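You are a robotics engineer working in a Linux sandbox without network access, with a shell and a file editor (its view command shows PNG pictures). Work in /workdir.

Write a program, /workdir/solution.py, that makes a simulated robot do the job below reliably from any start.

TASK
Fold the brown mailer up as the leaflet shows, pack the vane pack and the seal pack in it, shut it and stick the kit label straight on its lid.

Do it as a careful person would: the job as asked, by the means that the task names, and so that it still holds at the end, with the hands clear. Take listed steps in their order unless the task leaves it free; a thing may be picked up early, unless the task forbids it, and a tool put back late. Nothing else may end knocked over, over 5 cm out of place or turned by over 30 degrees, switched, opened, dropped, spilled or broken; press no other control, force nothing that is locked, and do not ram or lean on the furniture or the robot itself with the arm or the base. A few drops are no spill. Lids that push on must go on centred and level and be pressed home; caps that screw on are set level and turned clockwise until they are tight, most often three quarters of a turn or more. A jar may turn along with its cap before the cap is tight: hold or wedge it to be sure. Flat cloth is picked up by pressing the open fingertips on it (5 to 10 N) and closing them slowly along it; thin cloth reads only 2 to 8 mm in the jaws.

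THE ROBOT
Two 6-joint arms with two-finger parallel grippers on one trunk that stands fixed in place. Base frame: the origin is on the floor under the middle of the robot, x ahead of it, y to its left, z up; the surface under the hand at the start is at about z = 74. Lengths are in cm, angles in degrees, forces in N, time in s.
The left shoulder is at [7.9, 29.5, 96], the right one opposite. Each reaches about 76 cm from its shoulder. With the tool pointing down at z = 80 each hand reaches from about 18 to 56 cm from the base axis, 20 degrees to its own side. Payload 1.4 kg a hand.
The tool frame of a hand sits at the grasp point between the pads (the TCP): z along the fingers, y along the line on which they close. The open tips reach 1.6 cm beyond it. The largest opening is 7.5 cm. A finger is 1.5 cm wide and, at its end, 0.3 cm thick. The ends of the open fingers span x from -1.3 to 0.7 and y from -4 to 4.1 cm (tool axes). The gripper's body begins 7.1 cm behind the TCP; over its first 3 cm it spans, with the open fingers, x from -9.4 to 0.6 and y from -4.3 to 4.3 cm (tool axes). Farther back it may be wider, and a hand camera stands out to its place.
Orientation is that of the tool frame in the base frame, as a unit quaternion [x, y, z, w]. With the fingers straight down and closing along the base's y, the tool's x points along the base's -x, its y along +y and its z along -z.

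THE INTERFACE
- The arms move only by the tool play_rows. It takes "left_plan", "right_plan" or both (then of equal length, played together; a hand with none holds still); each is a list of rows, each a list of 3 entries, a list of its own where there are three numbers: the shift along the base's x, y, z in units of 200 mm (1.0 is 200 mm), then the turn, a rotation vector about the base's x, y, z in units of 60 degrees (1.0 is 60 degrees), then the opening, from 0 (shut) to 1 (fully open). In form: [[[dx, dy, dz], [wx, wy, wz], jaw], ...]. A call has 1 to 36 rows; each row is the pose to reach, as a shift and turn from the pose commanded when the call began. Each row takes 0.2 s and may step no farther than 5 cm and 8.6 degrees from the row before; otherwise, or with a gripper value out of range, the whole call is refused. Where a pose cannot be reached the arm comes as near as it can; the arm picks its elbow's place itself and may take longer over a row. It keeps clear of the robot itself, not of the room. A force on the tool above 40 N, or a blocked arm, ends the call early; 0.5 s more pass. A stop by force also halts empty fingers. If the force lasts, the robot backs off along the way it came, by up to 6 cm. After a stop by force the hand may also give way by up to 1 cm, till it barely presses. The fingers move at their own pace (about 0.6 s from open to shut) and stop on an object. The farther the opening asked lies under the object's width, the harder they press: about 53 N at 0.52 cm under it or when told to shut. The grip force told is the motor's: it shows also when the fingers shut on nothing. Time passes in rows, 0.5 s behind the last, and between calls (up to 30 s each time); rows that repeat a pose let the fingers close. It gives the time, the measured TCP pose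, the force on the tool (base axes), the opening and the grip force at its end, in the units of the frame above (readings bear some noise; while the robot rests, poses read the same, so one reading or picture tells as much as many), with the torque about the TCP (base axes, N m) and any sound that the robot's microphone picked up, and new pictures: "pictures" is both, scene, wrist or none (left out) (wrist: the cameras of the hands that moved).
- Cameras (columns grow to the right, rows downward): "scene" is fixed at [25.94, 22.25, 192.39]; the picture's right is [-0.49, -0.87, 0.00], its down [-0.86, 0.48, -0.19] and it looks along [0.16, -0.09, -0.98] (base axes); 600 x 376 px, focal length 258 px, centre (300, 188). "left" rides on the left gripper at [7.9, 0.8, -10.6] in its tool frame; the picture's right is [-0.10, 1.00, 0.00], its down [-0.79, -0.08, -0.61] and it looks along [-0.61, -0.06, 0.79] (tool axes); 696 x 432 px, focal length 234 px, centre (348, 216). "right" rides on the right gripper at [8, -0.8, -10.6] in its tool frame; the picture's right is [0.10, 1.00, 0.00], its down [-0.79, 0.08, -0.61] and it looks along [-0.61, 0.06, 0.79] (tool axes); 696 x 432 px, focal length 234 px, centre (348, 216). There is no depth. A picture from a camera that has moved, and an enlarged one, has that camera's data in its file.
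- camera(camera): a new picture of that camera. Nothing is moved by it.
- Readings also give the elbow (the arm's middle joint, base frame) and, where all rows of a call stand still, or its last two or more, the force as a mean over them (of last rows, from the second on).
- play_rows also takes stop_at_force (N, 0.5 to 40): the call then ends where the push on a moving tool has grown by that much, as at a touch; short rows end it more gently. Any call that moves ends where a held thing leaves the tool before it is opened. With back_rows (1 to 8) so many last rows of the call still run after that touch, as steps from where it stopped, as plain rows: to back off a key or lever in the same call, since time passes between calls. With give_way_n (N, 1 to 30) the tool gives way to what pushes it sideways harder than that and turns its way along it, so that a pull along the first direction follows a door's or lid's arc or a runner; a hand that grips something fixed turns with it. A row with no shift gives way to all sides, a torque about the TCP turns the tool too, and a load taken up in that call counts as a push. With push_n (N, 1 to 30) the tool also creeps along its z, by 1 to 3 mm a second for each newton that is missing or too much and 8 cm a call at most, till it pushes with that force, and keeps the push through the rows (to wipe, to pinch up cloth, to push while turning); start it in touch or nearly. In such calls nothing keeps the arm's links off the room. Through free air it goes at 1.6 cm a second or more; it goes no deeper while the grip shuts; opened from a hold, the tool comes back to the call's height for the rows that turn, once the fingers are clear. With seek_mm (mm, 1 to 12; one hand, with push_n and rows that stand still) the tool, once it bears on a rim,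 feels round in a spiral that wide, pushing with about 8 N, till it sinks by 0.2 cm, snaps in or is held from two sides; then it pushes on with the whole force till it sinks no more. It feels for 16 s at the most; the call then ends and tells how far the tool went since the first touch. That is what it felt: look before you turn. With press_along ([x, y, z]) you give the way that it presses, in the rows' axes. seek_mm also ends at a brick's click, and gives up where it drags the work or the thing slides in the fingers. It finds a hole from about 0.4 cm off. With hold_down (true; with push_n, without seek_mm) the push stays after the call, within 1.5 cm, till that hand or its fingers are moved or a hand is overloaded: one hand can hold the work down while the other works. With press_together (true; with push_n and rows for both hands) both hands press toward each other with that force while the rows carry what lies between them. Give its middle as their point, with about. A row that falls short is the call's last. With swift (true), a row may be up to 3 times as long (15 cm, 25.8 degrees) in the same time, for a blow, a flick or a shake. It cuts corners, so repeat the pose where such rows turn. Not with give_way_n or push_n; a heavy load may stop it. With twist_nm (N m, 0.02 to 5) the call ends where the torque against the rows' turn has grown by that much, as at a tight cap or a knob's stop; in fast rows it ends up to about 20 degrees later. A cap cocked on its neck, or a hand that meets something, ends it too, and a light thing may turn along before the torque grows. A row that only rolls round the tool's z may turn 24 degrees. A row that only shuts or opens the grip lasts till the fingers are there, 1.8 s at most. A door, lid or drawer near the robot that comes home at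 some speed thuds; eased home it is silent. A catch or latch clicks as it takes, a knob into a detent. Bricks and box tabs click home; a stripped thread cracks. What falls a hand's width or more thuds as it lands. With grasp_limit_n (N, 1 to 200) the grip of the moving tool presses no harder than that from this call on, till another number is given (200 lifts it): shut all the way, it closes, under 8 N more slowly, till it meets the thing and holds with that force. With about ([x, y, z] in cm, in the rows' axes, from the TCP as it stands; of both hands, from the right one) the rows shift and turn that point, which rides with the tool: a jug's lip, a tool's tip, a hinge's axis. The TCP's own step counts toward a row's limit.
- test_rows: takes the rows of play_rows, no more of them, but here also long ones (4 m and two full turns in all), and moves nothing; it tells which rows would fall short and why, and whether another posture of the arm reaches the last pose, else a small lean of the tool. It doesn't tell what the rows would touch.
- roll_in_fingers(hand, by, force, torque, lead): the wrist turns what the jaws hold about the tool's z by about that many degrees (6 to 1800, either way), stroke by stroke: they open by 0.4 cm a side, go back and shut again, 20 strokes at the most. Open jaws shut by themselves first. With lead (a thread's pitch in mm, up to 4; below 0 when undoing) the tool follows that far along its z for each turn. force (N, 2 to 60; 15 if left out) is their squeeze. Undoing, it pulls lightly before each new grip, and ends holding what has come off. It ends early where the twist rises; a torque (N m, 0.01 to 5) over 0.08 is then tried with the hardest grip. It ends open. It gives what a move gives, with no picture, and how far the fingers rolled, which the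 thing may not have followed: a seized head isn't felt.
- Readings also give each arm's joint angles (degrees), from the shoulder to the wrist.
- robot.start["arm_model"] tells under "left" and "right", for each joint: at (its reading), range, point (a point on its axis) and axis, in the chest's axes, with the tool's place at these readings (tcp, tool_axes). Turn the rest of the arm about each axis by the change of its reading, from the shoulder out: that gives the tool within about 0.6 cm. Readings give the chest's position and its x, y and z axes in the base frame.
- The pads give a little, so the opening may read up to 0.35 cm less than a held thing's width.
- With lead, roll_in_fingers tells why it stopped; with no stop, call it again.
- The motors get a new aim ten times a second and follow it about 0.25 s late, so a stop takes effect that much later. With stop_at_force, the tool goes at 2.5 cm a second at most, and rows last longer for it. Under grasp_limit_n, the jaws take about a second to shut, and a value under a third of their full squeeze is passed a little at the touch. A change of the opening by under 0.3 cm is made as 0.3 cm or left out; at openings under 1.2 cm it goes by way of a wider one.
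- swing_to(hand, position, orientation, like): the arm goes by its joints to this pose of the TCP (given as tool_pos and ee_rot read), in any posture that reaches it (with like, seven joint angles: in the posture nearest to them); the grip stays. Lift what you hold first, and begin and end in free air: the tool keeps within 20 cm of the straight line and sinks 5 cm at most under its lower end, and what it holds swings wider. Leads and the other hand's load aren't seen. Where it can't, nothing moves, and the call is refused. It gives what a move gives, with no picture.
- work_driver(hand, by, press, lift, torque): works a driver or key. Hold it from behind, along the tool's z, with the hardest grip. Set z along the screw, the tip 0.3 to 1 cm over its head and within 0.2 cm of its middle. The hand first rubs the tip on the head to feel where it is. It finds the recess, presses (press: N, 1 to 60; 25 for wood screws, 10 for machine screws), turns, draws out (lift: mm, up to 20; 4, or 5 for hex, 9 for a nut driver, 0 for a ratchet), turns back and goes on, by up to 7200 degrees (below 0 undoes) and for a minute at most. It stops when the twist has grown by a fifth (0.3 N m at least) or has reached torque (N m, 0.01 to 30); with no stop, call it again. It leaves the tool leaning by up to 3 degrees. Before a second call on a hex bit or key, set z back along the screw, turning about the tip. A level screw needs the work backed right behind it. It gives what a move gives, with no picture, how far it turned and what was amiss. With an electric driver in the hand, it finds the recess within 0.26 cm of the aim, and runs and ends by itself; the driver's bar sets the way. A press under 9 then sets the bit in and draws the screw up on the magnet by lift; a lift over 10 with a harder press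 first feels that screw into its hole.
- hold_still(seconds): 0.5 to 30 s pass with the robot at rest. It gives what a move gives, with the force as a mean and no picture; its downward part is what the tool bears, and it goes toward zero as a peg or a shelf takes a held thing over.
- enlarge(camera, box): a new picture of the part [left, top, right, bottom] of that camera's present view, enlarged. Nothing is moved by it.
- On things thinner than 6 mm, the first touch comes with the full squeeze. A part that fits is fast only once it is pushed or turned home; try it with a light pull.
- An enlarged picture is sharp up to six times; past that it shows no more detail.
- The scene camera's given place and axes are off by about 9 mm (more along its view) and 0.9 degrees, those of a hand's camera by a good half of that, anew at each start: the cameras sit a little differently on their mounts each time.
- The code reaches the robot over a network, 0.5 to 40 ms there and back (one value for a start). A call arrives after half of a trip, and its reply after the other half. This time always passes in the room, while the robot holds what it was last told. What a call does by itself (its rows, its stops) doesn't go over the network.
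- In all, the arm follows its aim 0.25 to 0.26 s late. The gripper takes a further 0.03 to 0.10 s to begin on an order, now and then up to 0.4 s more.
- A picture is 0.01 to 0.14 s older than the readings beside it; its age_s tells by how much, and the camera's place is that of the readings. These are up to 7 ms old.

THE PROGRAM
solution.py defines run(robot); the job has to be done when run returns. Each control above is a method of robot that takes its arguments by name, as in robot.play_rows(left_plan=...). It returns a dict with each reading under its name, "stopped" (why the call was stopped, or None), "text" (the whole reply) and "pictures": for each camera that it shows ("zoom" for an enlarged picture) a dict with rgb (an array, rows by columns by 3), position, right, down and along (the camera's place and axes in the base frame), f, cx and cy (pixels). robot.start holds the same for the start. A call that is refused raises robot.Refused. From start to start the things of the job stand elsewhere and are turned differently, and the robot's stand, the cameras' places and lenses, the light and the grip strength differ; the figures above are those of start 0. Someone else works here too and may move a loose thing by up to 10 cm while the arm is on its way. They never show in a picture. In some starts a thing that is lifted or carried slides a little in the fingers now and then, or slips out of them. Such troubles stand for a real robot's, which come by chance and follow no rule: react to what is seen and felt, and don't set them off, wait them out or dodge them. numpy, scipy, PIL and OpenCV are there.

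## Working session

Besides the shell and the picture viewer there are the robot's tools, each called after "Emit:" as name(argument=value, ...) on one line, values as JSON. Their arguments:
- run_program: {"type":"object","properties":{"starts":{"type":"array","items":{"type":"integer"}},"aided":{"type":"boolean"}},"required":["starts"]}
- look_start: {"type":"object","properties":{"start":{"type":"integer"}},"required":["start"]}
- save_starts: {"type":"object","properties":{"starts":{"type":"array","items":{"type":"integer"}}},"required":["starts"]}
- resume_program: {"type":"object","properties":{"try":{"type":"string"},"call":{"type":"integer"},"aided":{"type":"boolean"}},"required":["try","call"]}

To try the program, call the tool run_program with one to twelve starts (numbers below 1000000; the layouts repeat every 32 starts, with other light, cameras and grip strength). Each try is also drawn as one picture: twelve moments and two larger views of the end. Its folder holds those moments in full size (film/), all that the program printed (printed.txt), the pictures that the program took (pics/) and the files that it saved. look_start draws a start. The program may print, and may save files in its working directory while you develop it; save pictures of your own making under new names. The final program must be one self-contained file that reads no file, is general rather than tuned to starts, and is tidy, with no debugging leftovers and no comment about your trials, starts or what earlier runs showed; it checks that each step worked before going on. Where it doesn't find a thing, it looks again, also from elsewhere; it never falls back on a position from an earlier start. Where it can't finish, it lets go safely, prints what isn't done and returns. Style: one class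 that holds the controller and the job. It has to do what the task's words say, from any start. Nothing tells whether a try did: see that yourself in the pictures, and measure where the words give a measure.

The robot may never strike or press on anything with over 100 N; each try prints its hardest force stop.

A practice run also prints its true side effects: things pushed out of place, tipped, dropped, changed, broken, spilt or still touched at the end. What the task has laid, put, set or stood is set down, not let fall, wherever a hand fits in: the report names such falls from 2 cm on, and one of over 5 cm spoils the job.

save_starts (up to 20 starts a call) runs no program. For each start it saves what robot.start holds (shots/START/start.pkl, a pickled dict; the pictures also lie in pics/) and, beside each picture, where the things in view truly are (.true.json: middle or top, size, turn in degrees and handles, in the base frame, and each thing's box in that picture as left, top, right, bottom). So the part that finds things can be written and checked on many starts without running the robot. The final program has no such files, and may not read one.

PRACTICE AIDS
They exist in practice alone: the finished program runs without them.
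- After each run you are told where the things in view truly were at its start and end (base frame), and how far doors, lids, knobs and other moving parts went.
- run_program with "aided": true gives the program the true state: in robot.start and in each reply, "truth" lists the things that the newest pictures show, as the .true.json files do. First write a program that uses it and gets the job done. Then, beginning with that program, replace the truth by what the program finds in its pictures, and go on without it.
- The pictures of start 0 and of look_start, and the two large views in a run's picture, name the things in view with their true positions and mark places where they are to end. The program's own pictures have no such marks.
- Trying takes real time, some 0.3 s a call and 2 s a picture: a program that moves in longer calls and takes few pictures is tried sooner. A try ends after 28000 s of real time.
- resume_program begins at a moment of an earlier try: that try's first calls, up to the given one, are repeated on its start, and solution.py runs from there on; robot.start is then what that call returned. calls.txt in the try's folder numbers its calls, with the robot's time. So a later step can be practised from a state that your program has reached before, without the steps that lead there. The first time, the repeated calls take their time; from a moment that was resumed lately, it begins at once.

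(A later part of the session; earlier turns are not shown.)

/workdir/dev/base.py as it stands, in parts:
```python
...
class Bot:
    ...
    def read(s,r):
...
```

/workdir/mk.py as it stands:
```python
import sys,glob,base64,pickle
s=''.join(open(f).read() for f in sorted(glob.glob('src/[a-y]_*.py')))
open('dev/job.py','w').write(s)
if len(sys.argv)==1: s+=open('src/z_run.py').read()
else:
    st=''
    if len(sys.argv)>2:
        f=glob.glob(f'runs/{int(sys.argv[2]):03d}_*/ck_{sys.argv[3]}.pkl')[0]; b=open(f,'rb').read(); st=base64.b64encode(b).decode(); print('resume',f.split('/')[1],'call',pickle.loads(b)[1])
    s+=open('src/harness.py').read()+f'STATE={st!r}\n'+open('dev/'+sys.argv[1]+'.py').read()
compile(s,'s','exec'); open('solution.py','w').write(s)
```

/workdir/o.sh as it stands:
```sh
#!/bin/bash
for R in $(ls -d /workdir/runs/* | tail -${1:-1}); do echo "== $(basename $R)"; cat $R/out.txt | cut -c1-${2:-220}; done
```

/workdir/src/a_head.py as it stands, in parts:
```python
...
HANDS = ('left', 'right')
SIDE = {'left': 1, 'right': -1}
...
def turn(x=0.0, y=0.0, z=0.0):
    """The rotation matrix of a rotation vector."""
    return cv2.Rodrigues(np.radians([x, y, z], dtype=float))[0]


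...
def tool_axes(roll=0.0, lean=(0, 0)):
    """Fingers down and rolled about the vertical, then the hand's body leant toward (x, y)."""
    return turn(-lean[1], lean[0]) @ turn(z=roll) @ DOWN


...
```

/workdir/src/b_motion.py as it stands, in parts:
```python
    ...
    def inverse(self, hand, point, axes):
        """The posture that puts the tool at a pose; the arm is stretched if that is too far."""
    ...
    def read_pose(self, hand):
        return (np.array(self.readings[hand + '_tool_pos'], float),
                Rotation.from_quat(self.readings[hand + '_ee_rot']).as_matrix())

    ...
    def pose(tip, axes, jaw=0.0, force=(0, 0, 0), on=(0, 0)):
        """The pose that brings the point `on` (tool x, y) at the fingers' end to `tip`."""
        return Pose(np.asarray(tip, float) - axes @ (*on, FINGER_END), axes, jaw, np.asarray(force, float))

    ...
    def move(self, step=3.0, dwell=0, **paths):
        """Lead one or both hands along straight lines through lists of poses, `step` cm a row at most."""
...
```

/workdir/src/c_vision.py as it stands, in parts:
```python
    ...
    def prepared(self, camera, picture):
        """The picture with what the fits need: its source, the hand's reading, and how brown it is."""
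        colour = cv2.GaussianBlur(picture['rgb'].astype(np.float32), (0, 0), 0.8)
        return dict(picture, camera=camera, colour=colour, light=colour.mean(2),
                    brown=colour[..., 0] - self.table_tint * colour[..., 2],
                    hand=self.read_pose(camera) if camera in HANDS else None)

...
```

```bash
cd /workdir && cat src/b_motion.py
```

```text
    # ------------------------------------------------------------------ kinematics

    def forward(self, hand, joints):
        """The TCP and tool axes of a posture, and a point and the axis of each joint."""
        swivel = turn(z=joints[0])
        upper, fore, link = (swivel @ turn(y=pitch) for pitch in np.cumsum(joints[1:4]))
        shoulder = self.mount[hand] + swivel @ SHOULDER
        elbow = shoulder + upper @ UPPER_ARM
        wrist = elbow + fore @ FOREARM
        centre = wrist + link @ WRIST
        axes = link @ turn(x=joints[4]) @ turn(z=joints[5])
        pivots = np.array([self.mount[hand], shoulder, elbow, wrist, centre, centre])
        spindles = np.array([UP, swivel[:, 1], swivel[:, 1], swivel[:, 1], link[:, 0], axes[:, 2]])
        return centre + axes @ GRIPPER, axes, pivots, spindles

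    def inverse(self, hand, point, axes):
        """The posture that puts the tool at a pose; the arm is stretched if that is too far."""
        centre = point - axes @ GRIPPER - self.mount[hand]
        swivel = heading(centre)
        local = turn(z=-swivel) @ axes
        pitch = heading((local[2, 2], local[0, 2])) % 360
        swing = -np.degrees(np.arcsin(np.clip(local[1, 2], -1, 1)))
        roll = heading((turn(y=pitch) @ turn(x=swing)).T @ local[:, 0])
        wrist = np.array([centre[2], np.hypot(*centre[:2]) - SHOULDER[0]]) - polar(pitch, WRIST[2])
        upper, fore = np.linalg.norm(UPPER_ARM), np.linalg.norm(FOREARM)
        bend = np.degrees(np.arccos(np.clip((wrist @ wrist - upper ** 2 - fore ** 2) / (2 * upper * fore), -1, 1)))
        shoulder = heading(wrist) - heading(polar(bend, fore) + (upper, 0))
        elbow = bend - heading((FOREARM[2], FOREARM[0]))
        return np.array([swivel, shoulder, elbow, pitch - shoulder - elbow, swing, roll])

    def base_shift(self, hand):
        """The shift of an arm's base that goes with its estimated joint offsets."""
        offsets, shift = self.model[hand][:6], self.model[hand][6:9]
        return shift + self.forward(hand, USUAL_POSTURE)[0] - self.forward(hand, USUAL_POSTURE + offsets)[0]

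    def true_pose(self, hand, point, axes):
        """Where the tool truly is when the motors read this pose."""
        point, axes = self.forward(hand, self.inverse(hand, point, axes) + self.model[hand][:6])[:2]
        return point + self.base_shift(hand), axes

    def posture(self, hand, pose):
        """The joint aims that put the tool truly at a pose while the fingertip exerts its force."""
        joints = self.inverse(hand, pose.point - self.base_shift(hand), pose.axes)
        point, axes, pivots, spindles = self.forward(hand, joints)
        torques = np.cross(spindles, point + FINGER_END * axes[:, 2] - pivots) @ pose.force / 100
        return joints - self.model[hand][:6] + np.degrees(torques / STIFFNESS)

    def margin(self, hand, pose):
        """How many degrees the nearest joint stays off its limit at a pose; below 0 is out of reach."""
        joints = self.posture(hand, pose)
        return min((joints - JOINT_LOW).min(), (JOINT_HIGH - joints).min())

    # ------------------------------------------------------------------ readings and poses

    def read_pose(self, hand):
        return (np.array(self.readings[hand + '_tool_pos'], float),
                Rotation.from_quat(self.readings[hand + '_ee_rot']).as_matrix())

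    def opening(self, hand):
        return self.readings[hand + '_grip_width']

    def fingertip(self, hand):
        """The true place of the point midway between the ends of the fingers."""
        point, axes = self.true_pose(hand, *self.read_pose(hand))
        return point + FINGER_END * axes[:, 2]

    def box_frame(self):
        x, y, yaw = self.model['box']
        return np.array([x, y, TABLE]), turn(z=yaw)

    def in_box(self, point):
        origin, axes = self.box_frame()
        return (point - origin) @ axes

    @staticmethod
    def pose(tip, axes, jaw=0.0, force=(0, 0, 0), on=(0, 0)):
        """The pose that brings the point `on` (tool x, y) at the fingers' end to `tip`."""
        return Pose(np.asarray(tip, float) - axes @ (*on, FINGER_END), axes, jaw, np.asarray(force, float))

    def box_pose(self, tip, roll=0.0, lean=(0, 0), jaw=0.0, force=(0, 0, 0), on=(0, 0)):
        """A pose given in the box's axes."""
        origin, axes = self.box_frame()
        return self.pose(origin + axes @ tip, axes @ tool_axes(roll, lean), jaw, axes @ force, on)

    @staticmethod
    def shifted(pose, shift):
        """The pose moved by a shift, and exerting no force."""
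        return pose._replace(point=pose.point + shift, force=np.zeros(3))

    # ------------------------------------------------------------------ motion

    def move(self, step=3.0, dwell=0, **paths):
        """Lead one or both hands along straight lines through lists of poses, `step` cm a row at most."""
        paths = {hand: [path] if isinstance(path, Pose) else path for hand, path in paths.items()}
        rows = {hand: [self.goal[hand]] for hand in paths}
        for index in range(max(map(len, paths.values()))):
            legs = {hand: (rows[hand][-1], path[min(index, len(path) - 1)]) for hand, path in paths.items()}
            swings = {hand: turn_of(end.axes @ start.axes.T) for hand, (start, end) in legs.items()}
            count = max(max(np.linalg.norm(end.point - start.point) / step,
                            np.linalg.norm(swings[hand]) / min(7.0, 3 + 3 * step),
                            np.linalg.norm(end.force - start.force) / (3 + 4 * step),
                            1) for hand, (start, end) in legs.items())
            for share in np.linspace(0, 1, int(np.ceil(count - 1e-6)) + 1)[1:]:
                for hand, (start, end) in legs.items():
                    rows[hand].append(Pose(start.point + share * (end.point - start.point),
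                                           turn(*share * swings[hand]) @ start.axes,
                                           start.jaw + share * (end.jaw - start.jaw),
                                           start.force + share * (end.force - start.force)))
        self.play({hand: poses[1:] + poses[-1:] * dwell for hand, poses in rows.items()})

    def play(self, rows):
        """Send true poses to the motors, in as many calls as they need."""
        aims = {}
        for hand, poses in rows.items():
            aims[hand] = [(*self.forward(hand, np.clip(self.posture(hand, pose), JOINT_LOW, JOINT_HIGH))[:2],
                           pose.jaw) for pose in poses]
        aims = self.spaced(aims)
        while aims[hand]:
            plans = {hand: [[((point - self.sent[hand][0]) / 20).tolist(),
                             (turn_of(axes @ self.sent[hand][1].T) / 60).tolist(), float(np.clip(jaw, 0, 1))]
                            for point, axes, jaw in aims[hand][:36]] for hand in aims}
            count = min(next((index for index, row in enumerate(plan) if np.linalg.norm(row[1]) > 2.7), len(plan))
                        for plan in plans.values())
            self.readings = self.robot.play_rows(**{hand + '_plan': plan[:count] for hand, plan in plans.items()})
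            if self.readings['stopped'] or 'out of reach' in self.readings['text']:
                self.stand_where_stopped()
                raise RuntimeError(f'a move was cut short ({self.readings["stopped"] or "out of reach"})')
            for hand in aims:
                self.sent[hand] = aims[hand][count - 1][:2]
                aims[hand] = aims[hand][count:]
        self.goal.update({hand: poses[-1] for hand, poses in rows.items()})

    def spaced(self, aims):
        """The same aims, with rows put in wherever one would step too far."""
        rows = {hand: [(*self.sent[hand], self.goal[hand].jaw)] for hand in aims}
        for ends in zip(*aims.values()):
            legs = [(rows[hand][-1], end, turn_of(end[1] @ rows[hand][-1][1].T)) for hand, end in zip(aims, ends)]
            count = 1 + int(max(max(np.linalg.norm(end[0] - start[0]) / 4.8, np.linalg.norm(swing) / 8.3)
                                for start, end, swing in legs))
            for share in np.arange(1, count + 1) / count:
                for hand, (start, end, swing) in zip(aims, legs):
                    rows[hand].append((start[0] + share * (end[0] - start[0]),
                                       turn(*share * swing) @ start[1], end[2]))
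        return {hand: poses[1:] for hand, poses in rows.items()}

    def stand_where_stopped(self):
        """After a stop the robot takes the measured poses as the commanded ones; so does the program."""
        for hand in HANDS:
            self.sent[hand] = self.read_pose(hand)
            self.goal[hand] = Pose(*self.true_pose(hand, *self.sent[hand]), self.goal[hand].jaw, np.zeros(3))

    def travel(self, height=12.0, **ends):
        """Lift the hands to a height over the table, carry them over and lower them to poses in free air."""
        paths = {}
        for hand, end in ends.items():
            start = self.goal[hand]
            start, over = (self.shifted(pose, UP * max(0, TABLE + height - pose.point[2])) for pose in (start, end))
            first, last = self.posture(hand, start), self.posture(hand, over)
            paths[hand] = [start]
            for share in np.arange(1, 6) / 6:
                axes = self.true_pose(hand, *self.forward(hand, first + share * (last - first))[:2])[1]
                paths[hand].append(Pose(start.point + share * (over.point - start.point), axes,
                                        start.jaw + share * (end.jaw - start.jaw), np.zeros(3)))
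            paths[hand] += [over, end]
        self.move(step=4.0, **paths)

    def park(self, *hands, height=14.0):
        """Take the hands out of the scene camera's view of the work."""
        self.travel(height, **{hand: self.pose((27, 44 * SIDE[hand], TABLE + 24), DOWN, self.goal[hand].jaw)
                               for hand in hands or HANDS})
```

```bash
cd /workdir && cat src/c_vision.py && cat src/harness.py && cat dev/x1.py
```

```text
    # ------------------------------------------------------------------ cameras

    def picture(self, camera, around=None, width=60.0):
        """A new picture; with `around`, an enlarged one that spans `width` cm about that point."""
        self.readings = self.robot.camera(camera=camera)
        picture = self.prepared(camera, self.readings['pictures'][camera])
        if around is None:
            return picture
        size = np.array(picture['rgb'].shape[1::-1])
        (middle,), (depth,) = self.project(picture, [around])
        half = size / 2 * np.clip(picture['f'] * width / depth / size[1], 1 / 6, 1)
        middle = np.clip(middle, half, size - half)
        reply = self.robot.enlarge(camera=camera, box=[int(round(v)) for v in (*middle - half, *middle + half)])
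        return self.prepared(camera, reply['pictures']['zoom'])

    def prepared(self, camera, picture):
        """The picture with what the fits need: its source, the hand's reading, and how brown it is."""
        colour = cv2.GaussianBlur(picture['rgb'].astype(np.float32), (0, 0), 0.8)
        return dict(picture, camera=camera, colour=colour, light=colour.mean(2),
                    brown=colour[..., 0] - self.table_tint * colour[..., 2],
                    hand=self.read_pose(camera) if camera in HANDS else None)

    def camera_pose(self, picture):
        """The corrected place and axes (right, down, along) of the camera that took a picture."""
        place = np.array(picture['position'], float)
        axes = np.column_stack([picture['right'], picture['down'], picture['along']])
        error = self.model[picture['camera']][-6:]
        if picture['hand']:
            read_point, read_axes = picture['hand']
            point, true_axes = self.true_pose(picture['camera'], read_point, read_axes)
            place, axes = point + true_axes @ read_axes.T @ (place - read_point), true_axes @ read_axes.T @ axes
        return place + axes @ error[:3], axes @ turn(*error[3:])

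    def project(self, picture, points, camera=None):
        """The pixels and depths of points."""
        place, axes = camera or self.camera_pose(picture)
        local = (np.asarray(points, float) - place) @ axes
        depth = local[..., 2]
        return local[..., :2] / np.maximum(depth, 0.5)[..., None] * picture['f'] + (picture['cx'], picture['cy']), depth

    @staticmethod
    def sample(image, pixels):
        return map_coordinates(image, [pixels[..., 1] - 0.5, pixels[..., 0] - 0.5], order=1, mode='nearest')

    def top_view(self, picture, corner, size, scale, height=0.0):
        """The picture laid on a level plane: rows run along x and columns along y, `scale` to the cm."""
        x, y = np.meshgrid(*(corner[i] + np.arange(int(size[i] * scale)) / scale for i in (0, 1)), indexing='ij')
        pixels, depth = self.project(picture, np.stack([x, y, np.full_like(x, TABLE + height)], -1))
        pixels = np.where(depth[..., None] > 1, pixels - 0.5, -9).astype(np.float32)
        return cv2.remap(picture['colour'], pixels[..., 0], pixels[..., 1], cv2.INTER_LINEAR)

    # ------------------------------------------------------------------ the model of the mailer

    @staticmethod
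    def edge_samples():
        """Points along the edges of all panels, with the edges' directions and the panels' numbers."""
        points, directions, owners = [], [], []
        for number, panel in enumerate(PANELS.values()):
            corners = np.array([(x, y, 0.0) for x, y in panel.outline])
            for start, end in zip(corners, np.roll(corners, -1, 0)):
                length = np.linalg.norm(end - start)
                for along in np.arange(0.4, length - 0.3, 0.6):
                    points.append(start + (end - start) * along / length)
                    directions.append((end - start) / length)
                    owners.append(number)
        return np.array(points), np.array(directions), np.array(owners)

    def panel_frames(self):
        """For each panel the rotation and the shift that take it from the flat blank to its place."""
        frames = {}
        for name, panel in PANELS.items():
            if panel.parent is None:
                frames[name] = self.box_frame()[::-1]
                continue
            axes, shift = frames[panel.parent]
            fold = turn(*self.model[name][0] * np.array([panel.outward[1], -panel.outward[0], 0]))
            crease = np.array([*panel.crease, CARD / 2])
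            frames[name] = axes @ fold, shift + axes @ (crease - fold @ crease)
        return np.array([frame[0] for frame in frames.values()]), np.array([frame[1] for frame in frames.values()])

    @staticmethod
    def placed(frames, points, owners):
        return np.einsum('nij,nj->ni', frames[0][owners], points) + frames[1][owners]

    def faces(self):
        """The corners of both faces of each panel, in the base frame."""
        return [np.array([(x, y, z) for x, y in panel.outline]) @ axes.T + shift
                for panel, axes, shift in zip(PANELS.values(), *self.panel_frames()) for z in (0, CARD)]

    def silhouette(self, picture):
        """The part of a picture that the model covers."""
        camera = self.camera_pose(picture)
        mask = np.zeros(picture['light'].shape, np.uint8)
        for corners in self.faces():
            rim = np.concatenate([np.linspace(a, b, 8) for a, b in zip(corners, np.roll(corners, -1, 0))])
            pixels, depth = self.project(picture, rim, camera)
            if (depth > 1).sum() > 2:
                cv2.fillPoly(mask, [np.round((pixels[depth > 1] - 0.5) * 8).astype(np.int32)], 1, shift=3)
        return mask

    def outline_matches(self, picture, reach):
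        """Points of the model's silhouette, each with the nearest edge from brown to not brown within `reach` cm."""
        points, directions, owners = self.edges
        frames, camera, mask = self.panel_frames(), self.camera_pose(picture), self.silhouette(picture)
        under, over, ahead = (self.project(picture, self.placed(frames, points + shift, owners), camera)
                              for shift in (0, CARD * UP, 0.05 * directions))
        normal = (ahead[0] - under[0])[:, ::-1] * (1, -1)
        normal /= np.linalg.norm(normal, axis=1, keepdims=True) + 1e-9
        middle, thick = (under[0] + over[0]) / 2, ((over[0] - under[0]) * normal).sum(1)
        probe = normal * (2.5 + np.abs(thick) / 2)[:, None]
        outward = self.sample(mask, middle - probe).astype(int) - self.sample(mask, middle + probe)
        size = np.array(mask.shape[::-1])
        keep = (outward != 0) & (under[1] > 2) & (middle > 4).all(1) & (middle < size - 4).all(1)
        upper = (thick * outward > 0)[keep, None]
        normal, depth = (normal * outward[:, None])[keep], under[1][keep]
        pixels = np.where(upper, over[0][keep], under[0][keep])
        scale = picture['f'] / depth
        steps = np.linspace(-1, 1, 41) * np.clip(reach * scale, 2.5, 60)[:, None]
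        line = pixels[:, None] + steps[..., None] * normal[:, None]
        gap = normal[:, None] * np.maximum(1.5, steps[:, -1:] / 12)[..., None]
        inside, outside = self.sample(picture['brown'], line - gap), self.sample(picture['brown'], line + gap)
        light = self.sample(picture['light'], line + 2 * gap)
        drop = (inside - outside) * (outside < 0.6 * inside) * (light > 0.3 * np.median(picture['light']))
        best = (drop * (1 - 0.4 * np.linspace(-1, 1, 41) ** 2)).argmax(1)
        peak = drop[np.arange(len(best)), best]
        weight = np.maximum(drop - 0.6 * peak[:, None], 0) * (np.abs(np.arange(41) - best[:, None]) < 12) + 1e-9
        offset = (weight * steps).sum(1) / weight.sum(1)
        found = peak > 9
        return dict(points=(points[keep] + upper * CARD * UP)[found], owners=owners[keep][found],
                    seen=(pixels + offset[:, None] * normal)[found], normal=normal[found], scale=scale[found])

    def fit(self, pictures, free, reaches=(1.5, 0.8, 0.4)):
        """Adjust the parts of the model named in `free`, each with its spread, to the outlines in the pictures.

        Returns the number of matched outline points of each panel that end within 2 mm.
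        """
        spread = np.concatenate([np.broadcast_to(value, self.model[name].shape) for name, value in free.items()])
        prior = np.concatenate([self.model[name] for name in free])
        cuts = np.cumsum([len(self.model[name]) for name in free])[:-1]

        def misses(change):
            self.model.update(zip(free, np.split(prior + change * spread, cuts)))
            frames = self.panel_frames()
            return np.concatenate([
                ((self.project(picture, self.placed(frames, match['points'], match['owners']))[0] - match['seen'])
                 * match['normal']).sum(1) / match['scale'] for picture, match in zip(pictures, matches)])

        change = np.zeros(len(prior))
        for reach in reaches:
            matches = [self.outline_matches(picture, reach) for picture in pictures]
            miss = misses(change)
            slopes = np.column_stack([misses(change + nudge) - miss for nudge in 1e-3 * np.eye(len(prior))]) / 1e-3
            step = np.zeros(len(prior))
            for tolerance in reach * np.array([0.6, 0.4, 0.3, 0.2, 0.2, 0.2]):
                weight = (1 + ((miss + slopes @ step) / tolerance) ** 2) ** -1.5 / (0.25 + 0.3 * reach) ** 2
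                step = -np.linalg.solve(slopes.T @ (slopes * weight[:, None]) + np.eye(len(prior)),
                                        slopes.T @ (weight * miss) + change)
            change += step
            miss = misses(change)
        owners = np.concatenate([match['owners'] for match in matches])
        return dict(zip(PANELS, np.bincount(owners[np.abs(miss) < 0.2], minlength=len(PANELS))))

    def search_box(self, picture, yaws):
        """Put the model, folded as it is, where it covers the brown of a scene picture best; return the share."""
        corner, size = np.array([-10, -70]), (110, 140)
        view = self.top_view(picture, corner, size, 1)
        light = view.mean(2)
        brown = view[..., 0] - self.table_tint * view[..., 2] > 0.16 * light + 3
        votes = np.where(brown, 1, -1.0 * (light > 0.5 * np.median(light))).astype(np.float32)
        camera, (x, y, _) = self.camera_pose(picture)[0], self.model['box']
        results = []
        for yaw in yaws:
            self.model['box'] = np.array([x, y, yaw])
            mask = np.zeros((73, 73), np.uint8)
            for corners in self.faces():
                shadow = camera + (corners - camera) * (camera[2] - TABLE) / (camera[2] - corners[:, 2:])
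                cv2.fillPoly(mask, [np.round((shadow[:, 1::-1] - (y, x) + 36) * 8).astype(np.int32)], 1, shift=3)
            template = 2.0 * mask - cv2.dilate(mask, np.ones((5, 5), np.uint8))
            scores = cv2.matchTemplate(np.pad(votes, 36), template.astype(np.float32), cv2.TM_CCORR)
            best = np.unravel_index(scores.argmax(), scores.shape)
            results.append((scores.max() / np.abs(template).sum(), *(corner + best), yaw))
        share, *box = max(results)
        self.model['box'] = np.array(box, float)
        return share

    def find_blank(self):
        """Find the flat blank in a scene picture, and return that picture."""
        picture = self.picture('scene')
        view = self.top_view(picture, (24, -50), (44, 110), 1).reshape(-1, 3)
        view = view[view.mean(1) > np.median(view.mean(1))]
        self.table_tint = float(np.median(view[:, 0] / view[:, 2]))
        self.model['box'] = np.array([40.0, 0, 0])
        if self.search_box(self.prepared('scene', picture), range(-180, 180, 4)) < 0.45:
            raise RuntimeError('the blank is not in view')
        picture = self.picture('scene', self.box_frame()[0] + self.box_frame()[1] @ (0, 7, 0), 62)
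        self.fit([picture], {'box': (3, 3, 5)}, (2.5, 1.2, 0.6))
        return picture

    def calibrate(self):
        """Estimate the errors of both arms and all cameras from pictures of the blank."""
        arm = np.r_[1, 1.5, 2, 4, 2, 2, [0.7] * 3, [0.4] * 3, [0.4] * 3]
        free = {'box': 3, 'scene': np.r_[0.6, 0.6, 1.0, [0.6] * 3], 'left': arm, 'right': arm}
        pictures = [self.find_blank()]
        middle = self.box_frame()[0] + self.box_frame()[1] @ (0, 5, 0)
        x, y = np.clip(middle[:2], (34, -6), (40, 6))
        for ahead, aside, height, roll, lean in ((-6, 17, 24, -25, (0, 0)), (-3, 13, 14, -85, (0, 0)),
                                                 (0, 12, 13, 0, (0, 40)), (4, 13, 13, -20, (-30, 10)),
                                                 (-2, 13, 14, 45, (0, 0)), (0, 22, 13, -60, (10, -15))):
            self.travel(**{hand: self.pose((x + ahead, y + side * aside, TABLE + height),
                                           tool_axes(side * roll, (lean[0], side * lean[1])), 1.0)
                           for hand, side in SIDE.items()})
            pictures += [self.picture(hand) for hand in HANDS]
            if len(pictures) == 3:
                self.fit(pictures, free, (5, 4, 3, 2, 1, 0.5))
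        return self.fit(pictures, free, (2, 1.2, 0.8, 0.5, 0.3))


# ---- development harness
import sys,pickle,base64,traceback,time
from PIL import Image
np.set_printoptions(precision=2,suppress=True,linewidth=200)
class Proxy:
    def __init__(s,r):
        s._r=r; s.start=r.start; s.Refused=r.Refused; s.n=0; s.truth={}; s.log=[]; s.note(r.start)
    def note(s,r):
        for l in r['text'].split('\n'):
            if not l.startswith(('clock','left_','right_','chest','left joints allow','right joints allow','taken','truth','stops so far')) and 'it has an f' not in l and l.strip(): print('   >>',l[:300])
        if r.get('truth'):
            s.seen=[t['name'].replace('brown mailer ','') for t in r['truth']]
            s.truth.update(zip(s.seen,r['truth']))
    def __getattr__(s,k):
        f=getattr(s._r,k)
        def g(**a):
            r=f(**a); s.n+=1; s.note(r); return r
        return g
TN={'front':'front wall','back':'back wall','lid':'lid','flap':'tuck flap'}
for _s in HANDS:
    TN.update({_s+' front ear':_s+' front ear',_s+' back ear':_s+' back ear',_s+' wing':_s+' lid wing',_s+' outer':_s+' outer wall',_s+' top':_s+' wall top',_s+' inner':_s+' inner wall'})
def short(n): return n if ' ' not in n else ''.join(w[0] for w in n.split())
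def angles(j,names=None):
    r=j.robot
    if not r.truth: return ''
    t=r.truth['brown mailer']
    return ' '.join(f"{short(n)}={r.truth[TN[n]]['now']:.0f}"+('' if TN[n] in r.seen else '?') for n in (names or TN) if TN[n] in r.truth and (names or abs(r.truth[TN[n]]['now'])>1))+f" box {t['centre'][:2]} {t['yaw']} tilt {t['tilt']}"
def show(j,tag='',hands=(),cam='scene',names=None):
    if cam: j.readings=j.robot.camera(camera=cam)
    print(f"{j.readings['clock']:.0f} #{j.robot.n} {tag}",angles(j,names),*[f"{h[0]} {j.in_box(j.fingertip(h))} want {j.in_box(j.goal[h].point+1.6*j.goal[h].axes[:,2])} F {np.array(j.readings[h+'_contact_force'])@j.box_frame()[1]} w {j.opening(h)}" for h in hands])
def overlay(j,pic,name):
    o=pic['rgb'].copy()
    for c in j.faces()[1::2]:
        rim=np.concatenate([np.linspace(a,b,8) for a,b in zip(c,np.roll(c,-1,0))]); u,d=j.project(pic,rim)
        if (d>1).sum()>1: cv2.polylines(o,[np.round((u[d>1]-.5)*8).astype(np.int32)],True,(255,0,0),1,cv2.LINE_AA,3)
    Image.fromarray(o).save(name)
def checkpoint(j,name):
    j.readings=j.robot.hold_still(seconds=0.5)
    st={k:v for k,v in j.__dict__.items() if k not in('robot','readings','edges') and not callable(v)}
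    st['goal']={h:tuple(p) for h,p in st['goal'].items()}
    pickle.dump((st,j.robot.n,j.robot.truth),open(f'ck_{name}.pkl','wb')); print(f'CHECKPOINT {name} call {j.robot.n} clock {j.readings["clock"]}')
def run(robot):
    sys.stdout=open('out.txt','w',buffering=1); t0=time.time()
    p=Proxy(robot); j=MailerJob(p)
    if STATE:
        st,p.n,tr=pickle.loads(base64.b64decode(STATE)); p.truth=tr|p.truth; p.seen=[]; j.__dict__.update(st); j.goal={h:Pose(*v) for h,v in j.goal.items()}
    try: experiment(j)
    except Exception: print(traceback.format_exc()[-900:])
    print('real',round(time.time()-t0),'cpu',round(time.process_time()))
def experiment(j):
    j.park()
    f=j.fit; keep=[]
    def fit(p,*a): keep[:]=p; return f(p,*a)
    j.fit=fit
    print(sum(j.calibrate().values()))
    pickle.dump([{k:v for k,v in p.items() if k not in('colour','light','brown')} for p in keep],open('cal.pkl','wb'))
    for k in('box','scene','left','right'): print(k,j.model[k])
    print(angles(j),j.table_tint)
    checkpoint(j,'cal')
    o=j.box_frame()[0]
    for h,s in SIDE.items():
        j.park(HANDS[s>0])
        out=[]
        for roll,lean in ((0,(-10,10*s)),(-80*s,(-10,10*s)),(0,(0,35*s)),(0,(-30,10*s))):
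            R=tool_axes(roll,lean); p=o+[-2,3*s,.3]
            j.travel(4,**{h:j.pose(p+UP*1.5,R)})
            j.move(step=.5,**{h:j.pose(p-UP*.3,R,force=(0,0,-4))})
            out.append(j.fingertip(h)-p)
        print(h,*out)
```

```bash
cd /workdir && python - <<'E'
import re
s=open('src/c_vision.py').read()
s=s.replace("""        self.readings = self.robot.camera(camera=camera)
        picture = self.prepared(camera, self.readings['pictures'][camera])
""","""        if camera in HANDS:
            self.wait(0.5)
        picture = self.prepared(camera, self.robot.camera(camera=camera)['pictures'][camera])
""")
open('src/c_vision.py','w').write(s)
s=open('src/b_motion.py').read()
s=s.replace("""    def stand_where_stopped(self):""","""    def wait(self, seconds):
        self.readings = self.robot.hold_still(seconds=seconds)

    def stand_where_stopped(self):""")
open('src/b_motion.py','w').write(s)
s=open('src/harness.py').read()
s=s.replace("if cam: j.readings=j.robot.camera(camera=cam)","if cam: j.robot.camera(camera=cam)")
open('src/harness.py','w').write(s)
E
python mk.py x1
```

```text
(no output)
```

Emit:
run_program(starts=[9], aided=true)

```text
start 9: the program ran to its end; ended at 88 s after 53 calls; force stops 0; side effects: sk box is still touched; picture: runs/026_start9/film.png
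truly, at the start (base frame, cm): brown mailer middle [45.4, 6.8, 74.1], turned -4.0 degrees; vane pack middle [38.3, 47.9, 74.9], turned -159.0 degrees; brown mailer inside top [45.5, 7.2, 74.3], turned -4.0 degrees; seal pack middle [53.5, 42.7, 74.8], turned 60.0 degrees; kit label middle [63.0, -16.5, 81.5], turned -86.0 degrees; brown mailer left front ear middle [32.5, -1.5, 74.1], turned to -0.0 degrees (shut 90.0, open 0.0); brown mailer left wall top middle [28.8, 8.1, 74.1], turned to 0.0 degrees (shut 90.0, open 0.0); brown mailer left inner wall middle [25.3, 8.3, 74.1], turned to -0.0 degrees (shut 90.0, open 0.0); brown mailer left outer wall middle [32.4, 7.8, 74.1], turned to -0.0 degrees (shut 90.0, open 0.0); brown mailer front wall middle [44.7, -2.5, 74.1], turned to 0.0 degrees (shut 90.0, open 0.0); brown mailer left back ear middle [33.9, 17.0, 74.1], turned to 0.0 degrees (shut 90.0, open 0.0); brown mailer back wall middle [46.1, 16.2, 74.1], turned to -0.0 degrees (shut 90.0, open 0.0); brown mailer left lid wing middle [35.7, 26.3, 74.1], turned to 0.0 degrees (shut 90.0, open 0.0); brown mailer right front ear middle [57.0, -3.3, 74.1], turned to -0.0 degrees (shut 90.0, open 0.0); brown mailer right outer wall middle [58.5, 5.9, 74.1], turned to 0.0 degrees (shut 90.0, open 0.0); brown mailer tuck flap middle [47.5, 34.3, 74.1], turned to -0.0 degrees (shut 90.0, open 0.0)
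truly, at the end (base frame, cm): brown mailer middle [45.6, 6.8, 74.1], turned -4.0 degrees; vane pack middle [38.3, 47.9, 74.9], turned -159.0 degrees; brown mailer inside top [45.6, 7.2, 74.3], turned -4.0 degrees; seal pack middle [53.5, 42.7, 74.8], turned 60.0 degrees; kit label middle [63.0, -16.5, 81.5], turned -86.0 degrees; brown mailer front wall middle [44.9, -2.5, 74.2], turned to 0.0 degrees (shut 90.0, open 0.0); brown mailer left front ear middle [32.7, -1.5, 74.2], turned to 0.0 degrees (shut 90.0, open 0.0); brown mailer left outer wall middle [32.5, 7.8, 74.2], turned to 0.0 degrees (shut 90.0, open 0.0); brown mailer back wall middle [46.3, 16.2, 74.1], turned to -0.0 degrees (shut 90.0, open 0.0); brown mailer left wall top middle [28.9, 8.0, 74.2], turned to -0.0 degrees (shut 90.0, open 0.0); brown mailer right front ear middle [57.1, -3.3, 74.2], turned to 0.0 degrees (shut 90.0, open 0.0); brown mailer left back ear middle [34.0, 16.9, 74.2], turned to 0.0 degrees (shut 90.0, open 0.0); brown mailer right outer wall middle [58.6, 5.9, 74.2], turned to 0.0 degrees (shut 90.0, open 0.0); brown mailer left inner wall middle [25.4, 8.3, 74.2], turned to -0.0 degrees (shut 90.0, open 0.0); brown mailer right wall top middle [62.2, 5.6, 74.2], turned to 0.0 degrees (shut 90.0, open 0.0); brown mailer right back ear middle [58.5, 15.2, 74.2], turned to 0.0 degrees (shut 90.0, open 0.0)
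truly, parts that move: brown mailer left front ear turns from 90 (shut) to 0 (open) degrees: -0 at the start, -0 to -0 on the way, 0 at the end; brown mailer left wall top turns from 90 (shut) to 0 (open) degrees: 0 at the start, 0 to 0 on the way, -0 at the end; brown mailer left inner wall turns from 90 (shut) to 0 (open) degrees: -0 at the start, -0 to -0 on the way, -0 at the end; brown mailer left outer wall turns from 90 (shut) to 0 (open) degrees: -0 at the start, -0 to -0 on the way, 0 at the end; brown mailer front wall turns from 90 (shut) to 0 (open) degrees: 0 at the start, 0 to 0 on the way, 0 at the end; brown mailer left back ear turns from 90 (shut) to 0 (open) degrees: 0 at the start, 0 to 0 on the way, 0 at the end; brown mailer back wall turns from 90 (shut) to 0 (open) degrees: -0 at the start, -0 to -0 on the way, -0 at the end; brown mailer left lid wing turns from 90 (shut) to 0 (open) degrees: 0 at the start, 0 to 0 on the way, 0 at the end
```

```bash
cd /workdir && ./o.sh 1
```

```text
== 026_start9
2118
box [45.7   6.64 -4.74]
scene [-0.03  0.15  0.06 -0.39  0.02 -0.62]
left [-0.3  -0.31  1.74  1.15  0.48  0.05  0.4  -0.15  0.05 -0.03  0.08 -1.09 -0.25 -0.32 -0.25]
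right [-0.62 -0.43  1.56 -4.33  0.37  3.96 -0.27 -0.05 -0.18  0.15 -0.53  0.03 -0.14  0.07  0.21]
 box [45.4, 6.8] -4.0 tilt 0 1.0953704118728638
CHECKPOINT cal call 35 clock 41.9
left [-0.2   0.32  0.12] [-0.46  0.34  0.15] [-0.32  0.15  0.12] [-0.28  0.37  0.41]
right [-0.42 -0.5   0.12] [-0.39 -0.33  0.14] [-0.28 -0.33  0.03] [-0.43 -0.43  0.32]
real 59 cpu 3
```

```bash
cd /workdir && cat > dev/x2.py <<'E'
def experiment(j):
    rng=np.random.default_rng(1); L={h:[] for h in HANDS}
    for i in range(40):
        if i%4==0:
            P={h:j.pose((rng.uniform(32,48),s*rng.uniform(14,24),rng.uniform(84,88)),tool_axes(s*rng.uniform(-80,20),(rng.uniform(-30,10),s*rng.uniform(-10,40))),1.0) for h,s in SIDE.items()}
        else:
            d=rng.choice([.5,1,3])
            P={h:j.goal[h]._replace(point=j.goal[h].point+rng.normal(size=3)*d*[1,1,.3],axes=turn(*rng.normal(size=3)*d*2)@j.goal[h].axes) for h in HANDS}
        q0={h:j.inverse(h,*j.read_pose(h)) for h in HANDS}
        j.move(step=rng.choice([1,3]),**P)
        q1={h:j.inverse(h,*j.read_pose(h)) for h in HANDS}
        j.wait(.5)
        for h in HANDS: L[h].append([q0[h],j.inverse(h,*j.sent[h]),q1[h],j.inverse(h,*j.read_pose(h))])
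    pickle.dump(L,open('fr.pkl','wb'))
E
python mk.py x2
```

```text
(no output)
```

Emit:
run_program(starts=[5,9], aided=true)

```text
start 5: the program ran to its end; ended at 96 s after 80 calls; force stops 0; side effects: none; picture: runs/027_start5/film.png
truly, at the start (base frame, cm): brown mailer middle [38.9, -1.4, 74.1], turned -93.0 degrees; vane pack middle [37.3, 35.7, 74.9], turned -81.0 degrees; brown mailer inside top [39.3, -1.4, 74.3], turned -93.0 degrees; seal pack middle [53.7, 22.4, 74.8], turned 74.0 degrees; kit label middle [55.7, -31.2, 81.5], turned -119.0 degrees; brown mailer right front ear middle [29.1, -13.2, 74.1], turned to -0.0 degrees (shut 90.0, open 0.0); brown mailer right outer wall middle [38.3, -14.4, 74.1], turned to 0.0 degrees (shut 90.0, open 0.0); brown mailer right wall top middle [38.2, -18.0, 74.1], turned to 0.0 degrees (shut 90.0, open 0.0); brown mailer front wall middle [29.6, -0.9, 74.1], turned to 0.0 degrees (shut 90.0, open 0.0); brown mailer right inner wall middle [38.0, -21.5, 74.1], turned to 0.0 degrees (shut 90.0, open 0.0); brown mailer right back ear middle [47.6, -14.0, 74.1], turned to 0.0 degrees (shut 90.0, open 0.0); brown mailer back wall middle [48.3, -1.8, 74.1], turned to -0.0 degrees (shut 90.0, open 0.0); brown mailer left front ear middle [30.2, 11.3, 74.1], turned to -0.0 degrees (shut 90.0, open 0.0); brown mailer left outer wall middle [39.5, 11.7, 74.1], turned to 0.0 degrees (shut 90.0, open 0.0); brown mailer right lid wing middle [57.1, -13.3, 74.1], turned to 0.0 degrees (shut 90.0, open 0.0); brown mailer lid middle [57.5, -2.2, 74.1], turned to -0.0 degrees (shut 90.0, open 0.0)
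truly, at the end (base frame, cm): brown mailer middle [38.9, -1.4, 74.1], turned -93.0 degrees; vane pack middle [37.3, 35.7, 74.9], turned -81.0 degrees; brown mailer inside top [39.3, -1.4, 74.3], turned -93.0 degrees; seal pack middle [53.7, 22.4, 74.8], turned 74.0 degrees; kit label middle [55.7, -31.2, 81.5], turned -119.0 degrees; brown mailer left inner wall middle [39.8, 18.8, 74.1], turned to 0.0 degrees (shut 90.0, open 0.0); brown mailer left wall top middle [39.7, 15.3, 74.1], turned to 0.0 degrees (shut 90.0, open 0.0); brown mailer right back ear middle [47.6, -14.0, 74.1], turned to 0.0 degrees (shut 90.0, open 0.0); brown mailer left outer wall middle [39.5, 11.7, 74.1], turned to 0.0 degrees (shut 90.0, open 0.0); brown mailer right inner wall middle [38.0, -21.5, 74.1], turned to 0.0 degrees (shut 90.0, open 0.0); brown mailer right wall top middle [38.2, -18.0, 74.1], turned to 0.0 degrees (shut 90.0, open 0.0); brown mailer right lid wing middle [57.1, -13.3, 74.1], turned to 0.0 degrees (shut 90.0, open 0.0); brown mailer right outer wall middle [38.3, -14.4, 74.1], turned to 0.0 degrees (shut 90.0, open 0.0); brown mailer left back ear middle [48.7, 10.5, 74.1], turned to 0.0 degrees (shut 90.0, open 0.0); label feeder middle [58.6, -32.8, 77.7], turned -119.0 degrees; brown mailer left front ear middle [30.2, 11.3, 74.1], turned to -0.0 degrees (shut 90.0, open 0.0)
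truly, parts that move: brown mailer right front ear turns from 90 (shut) to 0 (open) degrees: -0 at the start, -0 to -0 on the way, -0 at the end; brown mailer right outer wall turns from 90 (shut) to 0 (open) degrees: 0 at the start, 0 to 0 on the way, 0 at the end; brown mailer right wall top turns from 90 (shut) to 0 (open) degrees: 0 at the start, 0 to 0 on the way, 0 at the end; brown mailer front wall turns from 90 (shut) to 0 (open) degrees: 0 at the start, 0 to 0 on the way, 0 at the end; brown mailer right inner wall turns from 90 (shut) to 0 (open) degrees: 0 at the start, 0 to 0 on the way, 0 at the end; brown mailer right back ear turns from 90 (shut) to 0 (open) degrees: 0 at the start, 0 to 0 on the way, 0 at the end; brown mailer back wall turns from 90 (shut) to 0 (open) degrees: -0 at the start, -0 to -0 on the way, -0 at the end; brown mailer left front ear turns from 90 (shut) to 0 (open) degrees: -0 at the start, -0 to -0 on the way, -0 at the end

start 9: the program ran to its end; ended at 96 s after 80 calls; force stops 0; side effects: none; picture: runs/027_start9/film.png
truly, at the start (base frame, cm): brown mailer middle [45.4, 6.8, 74.1], turned -4.0 degrees; vane pack middle [38.3, 47.9, 74.9], turned -159.0 degrees; brown mailer inside top [45.5, 7.2, 74.3], turned -4.0 degrees; seal pack middle [53.5, 42.7, 74.8], turned 60.0 degrees; kit label middle [63.0, -16.5, 81.5], turned -86.0 degrees; brown mailer left front ear middle [32.5, -1.5, 74.1], turned to -0.0 degrees (shut 90.0, open 0.0); brown mailer left wall top middle [28.8, 8.1, 74.1], turned to 0.0 degrees (shut 90.0, open 0.0); brown mailer left inner wall middle [25.3, 8.3, 74.1], turned to -0.0 degrees (shut 90.0, open 0.0); brown mailer left outer wall middle [32.4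, 7.8, 74.1], turned to -0.0 degrees (shut 90.0, open 0.0); brown mailer front wall middle [44.7, -2.5, 74.1], turned to 0.0 degrees (shut 90.0, open 0.0); brown mailer left back ear middle [33.9, 17.0, 74.1], turned to 0.0 degrees (shut 90.0, open 0.0); brown mailer back wall middle [46.1, 16.2, 74.1], turned to -0.0 degrees (shut 90.0, open 0.0); brown mailer left lid wing middle [35.7, 26.3, 74.1], turned to 0.0 degrees (shut 90.0, open 0.0); brown mailer right front ear middle [57.0, -3.3, 74.1], turned to -0.0 degrees (shut 90.0, open 0.0); brown mailer right outer wall middle [58.5, 5.9, 74.1], turned to 0.0 degrees (shut 90.0, open 0.0); brown mailer tuck flap middle [47.5, 34.3, 74.1], turned to -0.0 degrees (shut 90.0, open 0.0)
truly, at the end (base frame, cm): brown mailer middle [45.4, 6.8, 74.1], turned -4.0 degrees; vane pack middle [38.3, 47.9, 74.9], turned -159.0 degrees; brown mailer inside top [45.5, 7.2, 74.3], turned -4.0 degrees; seal pack middle [53.5, 42.7, 74.8], turned 60.0 degrees; kit label middle [63.0, -16.5, 81.5], turned -86.0 degrees; brown mailer back wall middle [46.1, 16.2, 74.1], turned to -0.0 degrees (shut 90.0, open 0.0); brown mailer left back ear middle [33.9, 17.0, 74.1], turned to 0.0 degrees (shut 90.0, open 0.0); brown mailer left lid wing middle [35.7, 26.3, 74.1], turned to 0.0 degrees (shut 90.0, open 0.0); brown mailer lid middle [46.8, 25.4, 74.1], turned to -0.0 degrees (shut 90.0, open 0.0); brown mailer left outer wall middle [32.4, 7.8, 74.1], turned to -0.0 degrees (shut 90.0, open 0.0); brown mailer left wall top middle [28.8, 8.1, 74.1], turned to 0.0 degrees (shut 90.0, open 0.0); brown mailer tuck flap middle [47.5, 34.3, 74.1], turned to -0.0 degrees (shut 90.0, open 0.0); label feeder middle [66.3, -16.3, 77.7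], turned -86.0 degrees; brown mailer right lid wing middle [57.9, 24.7, 74.1], turned to 0.0 degrees (shut 90.0, open 0.0); brown mailer right back ear middle [58.3, 15.2, 74.1], turned to 0.0 degrees (shut 90.0, open 0.0); brown mailer front wall middle [44.7, -2.5, 74.1], turned to 0.0 degrees (shut 90.0, open 0.0)
truly, parts that move: brown mailer left front ear turns from 90 (shut) to 0 (open) degrees: -0 at the start, -0 to -0 on the way, -0 at the end; brown mailer left wall top turns from 90 (shut) to 0 (open) degrees: 0 at the start, 0 to 0 on the way, 0 at the end; brown mailer left inner wall turns from 90 (shut) to 0 (open) degrees: -0 at the start, -0 to -0 on the way, -0 at the end; brown mailer left outer wall turns from 90 (shut) to 0 (open) degrees: -0 at the start, -0 to -0 on the way, -0 at the end; brown mailer front wall turns from 90 (shut) to 0 (open) degrees: 0 at the start, 0 to 0 on the way, 0 at the end; brown mailer left back ear turns from 90 (shut) to 0 (open) degrees: 0 at the start, 0 to 0 on the way, 0 at the end; brown mailer back wall turns from 90 (shut) to 0 (open) degrees: -0 at the start, -0 to -0 on the way, -0 at the end; brown mailer left lid wing turns from 90 (shut) to 0 (open) degrees: 0 at the start, 0 to 0 on the way, 0 at the end
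```

```bash
cd /workdir && ./o.sh 2; python - <<'E'
import pickle,glob,numpy as np
np.set_printoptions(precision=2,suppress=True,linewidth=200)
for f in sorted(glob.glob('runs/*/fr.pkl')):
    L=pickle.load(open(f,'rb'))
    for h in L:
        a=np.array(L[h]); q0,c,q1,q2=a.transpose(1,0,2)
        print(f,h,'settle',np.abs(q2-q1).max(0))
        e=c-q2; mv=q2-q0
        for nm,m in(('pos',mv>.15),('neg',mv<-.15)):
            print(' ',nm,np.array([e[m[:,k],k].mean() for k in range(6)]),'sd',np.array([e[m[:,k],k].std() for k in range(6)]),m.sum(0))
E
```

```text
== 027_start5
real 48 cpu 1
== 027_start9
real 49 cpu 1
runs/027_start5/fr.pkl left settle [0.19 0.26 0.34 0.42 0.36 0.19]
  pos [ 0.2   0.35 -0.02  0.5   0.23  0.28] sd [0.13 0.19 0.35 0.61 0.16 0.19] [11 14 22 14 17 18]
  neg [-0.06 -0.26 -0.28 -0.16 -0.13  0.  ] sd [0.14 0.26 0.26 0.3  0.14 0.23] [25 16 15 20 19 18]
runs/027_start5/fr.pkl right settle [0.28 0.15 0.21 0.39 0.16 0.28]
  pos [0.11 0.43 0.05 0.41 0.15 0.16] sd [0.15 0.23 0.3  0.22 0.16 0.2 ] [20 18 19 21 19 18]
  neg [-0.18 -0.35 -0.35 -0.01 -0.23 -0.38] sd [0.17 0.31 0.29 0.52 0.15 0.24] [19 17 18 18 17 19]
runs/027_start9/fr.pkl left settle [0.21 0.19 0.23 0.31 0.18 0.14]
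  pos [0.18 0.35 0.18 0.26 0.17 0.18] sd [0.08 0.15 0.31 0.22 0.12 0.17] [11 14 21 16 18 19]
  neg [-0.14 -0.35 -0.31 -0.32 -0.24 -0.14] sd [0.12 0.27 0.17 0.38 0.16 0.27] [24 17 15 22 18 19]
runs/027_start9/fr.pkl right settle [0.2  0.18 0.25 0.3  0.15 0.19]
  pos [0.11 0.2  0.24 0.24 0.11 0.15] sd [0.11 0.17 0.27 0.31 0.21 0.17] [20 19 20 22 21 18]
  neg [-0.18 -0.34 -0.09 -0.16 -0.23 -0.36] sd [0.13 0.28 0.25 0.41 0.24 0.23] [18 18 19 17 17 19]
```

```bash
cd /workdir && python - <<'E'
import pickle,glob,numpy as np
np.set_printoptions(precision=2,suppress=True,linewidth=200)
f=sorted(glob.glob('runs/*/fr.pkl'))[1]
L=pickle.load(open(f,'rb'))
a=np.array(L['left']); q0,c,q1,q2=a.transpose(1,0,2)
for i in range(1,17): print((q2-q0)[i],(c-q2)[i],(q2-q1)[i])
for f in sorted(glob.glob('runs/*/fr.pkl')):
    L=pickle.load(open(f,'rb'))
    for h in L:
        a=np.array(L[h]); q0,c,q1,q2=a.transpose(1,0,2)
        e=c-q2; mv=q2-q0
        out=[]
        for k in range(6):
            m=(np.abs(mv[:,k])>.3)
            A=np.c_[np.sign(mv[m,k]),np.ones(m.sum())]
            x=np.linalg.lstsq(A,e[m,k],rcond=None)[0]; out.append([*x,(A@x-e[m,k]).std()])
        print(h,*np.array(out).T)
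E
```

```text
[-0.5  -0.12  0.05 -0.1  -0.1  -0.04] [-0.06 -0.06 -0.16 -0.13  0.04  0.22] [ 0.02  0.01  0.01 -0.02  0.01  0.02]
[ -2.36   9.95 -14.99  17.83   0.64   4.23] [-0.13  0.45 -0.48  0.44  0.03  0.26] [-0.04 -0.11  0.1  -0.11 -0.03 -0.05]
[-0.97 -0.02  0.35 -0.94  0.08 -0.23] [-0.14 -0.04  0.07 -0.13 -0.18 -0.4 ] [-0.   -0.03  0.02  0.01 -0.   -0.  ]
[  1.92  21.96 -26.79  11.92  23.02   5.38] [ 0.16  0.57 -0.69  0.89  0.29  0.38] [-0.04 -0.14  0.16 -0.17 -0.01 -0.09]
[ 4.44 -3.5  10.49 -6.36 10.02 -2.68] [ 0.16 -0.74  0.64 -0.88  0.28 -0.4 ] [ 0.06  0.19 -0.06  0.31  0.03  0.11]
[-2.66 -4.58  3.98 -5.37 -0.81  5.51] [-0.11 -0.77  0.49 -0.42 -0.22  0.  ] [ 0.06  0.15 -0.08  0.12  0.12  0.12]
[ -2.61  -8.79  10.86 -15.55  -7.65  -0.27] [-0.27 -0.4   0.23 -0.33 -0.2  -0.23] [-0.21  0.03  0.16 -0.23  0.1   0.13]
[-13.71  23.07 -47.96  50.68 -29.75  48.46] [-0.12  0.41 -0.47  0.57 -0.29  0.28] [-0.    0.02 -0.07  0.04  0.01 -0.1 ]
[-0.2   1.68 -1.54  3.36 -0.87  2.59] [-0.16  0.43 -0.31  0.45 -0.15  0.43] [ 0.02 -0.14  0.23 -0.2   0.03 -0.14]
[-0.08  0.08  0.25  0.21  0.21  0.38] [-0.25 -0.12  0.13  0.16  0.1   0.15] [ 0.02 -0.02  0.06 -0.04 -0.    0.02]
[-0.02 -0.48  1.48 -0.69  0.43 -0.16] [-0.1  -0.18 -0.68  0.33  0.05  0.08] [ 0.09 -0.05  0.16 -0.1  -0.01 -0.01]
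[ 21.97 -35.61  60.4  -40.91  19.34 -59.53] [ 0.06 -0.47  0.31 -0.42  0.13 -0.33] [-0.02  0.02  0.08 -0.02  0.03 -0.14]
[-0.54 -4.29  5.38 -2.09 -0.51 -2.14] [-0.19 -0.36  0.31 -0.54 -0.16 -0.14] [-0.02  0.06 -0.07  0.12 -0.1  -0.11]
[-2.75 -2.26  0.13 -0.39 -1.52 -0.78] [-0.21 -0.5   0.16 -0.44 -0.53 -0.44] [-0.   -0.02  0.02 -0.   -0.   -0.  ]
[-9.54  3.72 -7.65  5.29 -1.4  -3.51] [-0.27  0.2  -0.2   0.01 -0.16 -0.26] [ 0.03  0.11 -0.11  0.02  0.    0.04]
[10.13 -7.83 10.52 -5.67 -0.93 22.85] [ 0.36 -0.2   0.16 -0.4   0.12  0.2 ] [-0.02  0.09 -0.07  0.1  -0.   -0.  ]
left [0.13 0.31 0.13 0.33 0.19 0.16] [ 0.07  0.04 -0.15  0.17  0.05  0.13] [0.14 0.23 0.32 0.45 0.15 0.2 ]
right [0.15 0.38 0.2  0.22 0.19 0.28] [-0.04  0.05 -0.15  0.2  -0.04 -0.12] [0.16 0.26 0.29 0.4  0.16 0.22]
left [0.16 0.36 0.25 0.31 0.2  0.16] [ 0.02  0.   -0.07 -0.04 -0.03  0.03] [0.11 0.23 0.26 0.32 0.15 0.23]
right [0.15 0.27 0.16 0.2  0.16 0.26] [-0.04 -0.07  0.08  0.04 -0.06 -0.1 ] [0.12 0.24 0.26 0.36 0.23 0.2 ]
```

```bash
cd /workdir && cat dev/util.py | head -40; cat mont.py; ls shots/0 shots/0/pics; cat dump.py
```

```text
import sys,glob,os; sys.path.insert(0,'/workdir/dev')
from base import *
from PIL import Image
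def loadpic(f):
    d=json.load(open(f[:-4]+'.json')); d={k:(np.array(v) if isinstance(v,list) else v) for k,v in d.items()}
    d['rgb']=np.array(Image.open(f).convert('RGB')); return d
def lastrun(k=1): return sorted(glob.glob('/workdir/runs/*'),key=lambda s:int(s.split('/')[-1].split('_')[0]))[-k]
import sys,glob
from PIL import Image,ImageDraw
def mont(fs,cols=3,scale=1.0,out='m.png'):
    ims=[Image.open(f).convert('RGB') for f in fs]
    ims=[im.resize((int(im.width*scale),int(im.height*scale)),Image.LANCZOS) for im in ims]
    w=max(i.width for i in ims);h=max(i.height for i in ims)
    W=Image.new('RGB',(w*cols,h*((len(ims)+cols-1)//cols)))
    for i,im in enumerate(ims):
        ImageDraw.Draw(im).text((3,3),fs[i].split('/')[-1],fill=(255,0,0))
        W.paste(im,(w*(i%cols),h*(i//cols)))
    W.save(out)
if __name__=='__main__':
    mont(sys.argv[3:],int(sys.argv[1]),float(sys.argv[2]))
shots/0:
pics
start.pkl

shots/0/pics:
000_left.json
000_left.png
000_left.true.json
000_right.json
000_right.png
000_right.true.json
000_scene.json
000_scene.png
000_scene.true.json
import json,sys,glob,pickle
def allthings(s):
    d={}
    for f in sorted(glob.glob(f'shots/{s}/pics/*.true.json')):
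        for t in json.load(open(f))['things']:
            d.setdefault(t['name'],t)
    return d
if __name__=='__main__':
    for s in range(16):
        d=allthings(s)
        print('---',s)
        for n,t in d.items():
            if 'moves' not in t: print('  ',n,t.get('centre',t.get('top')),t['size'],t['yaw'])
```

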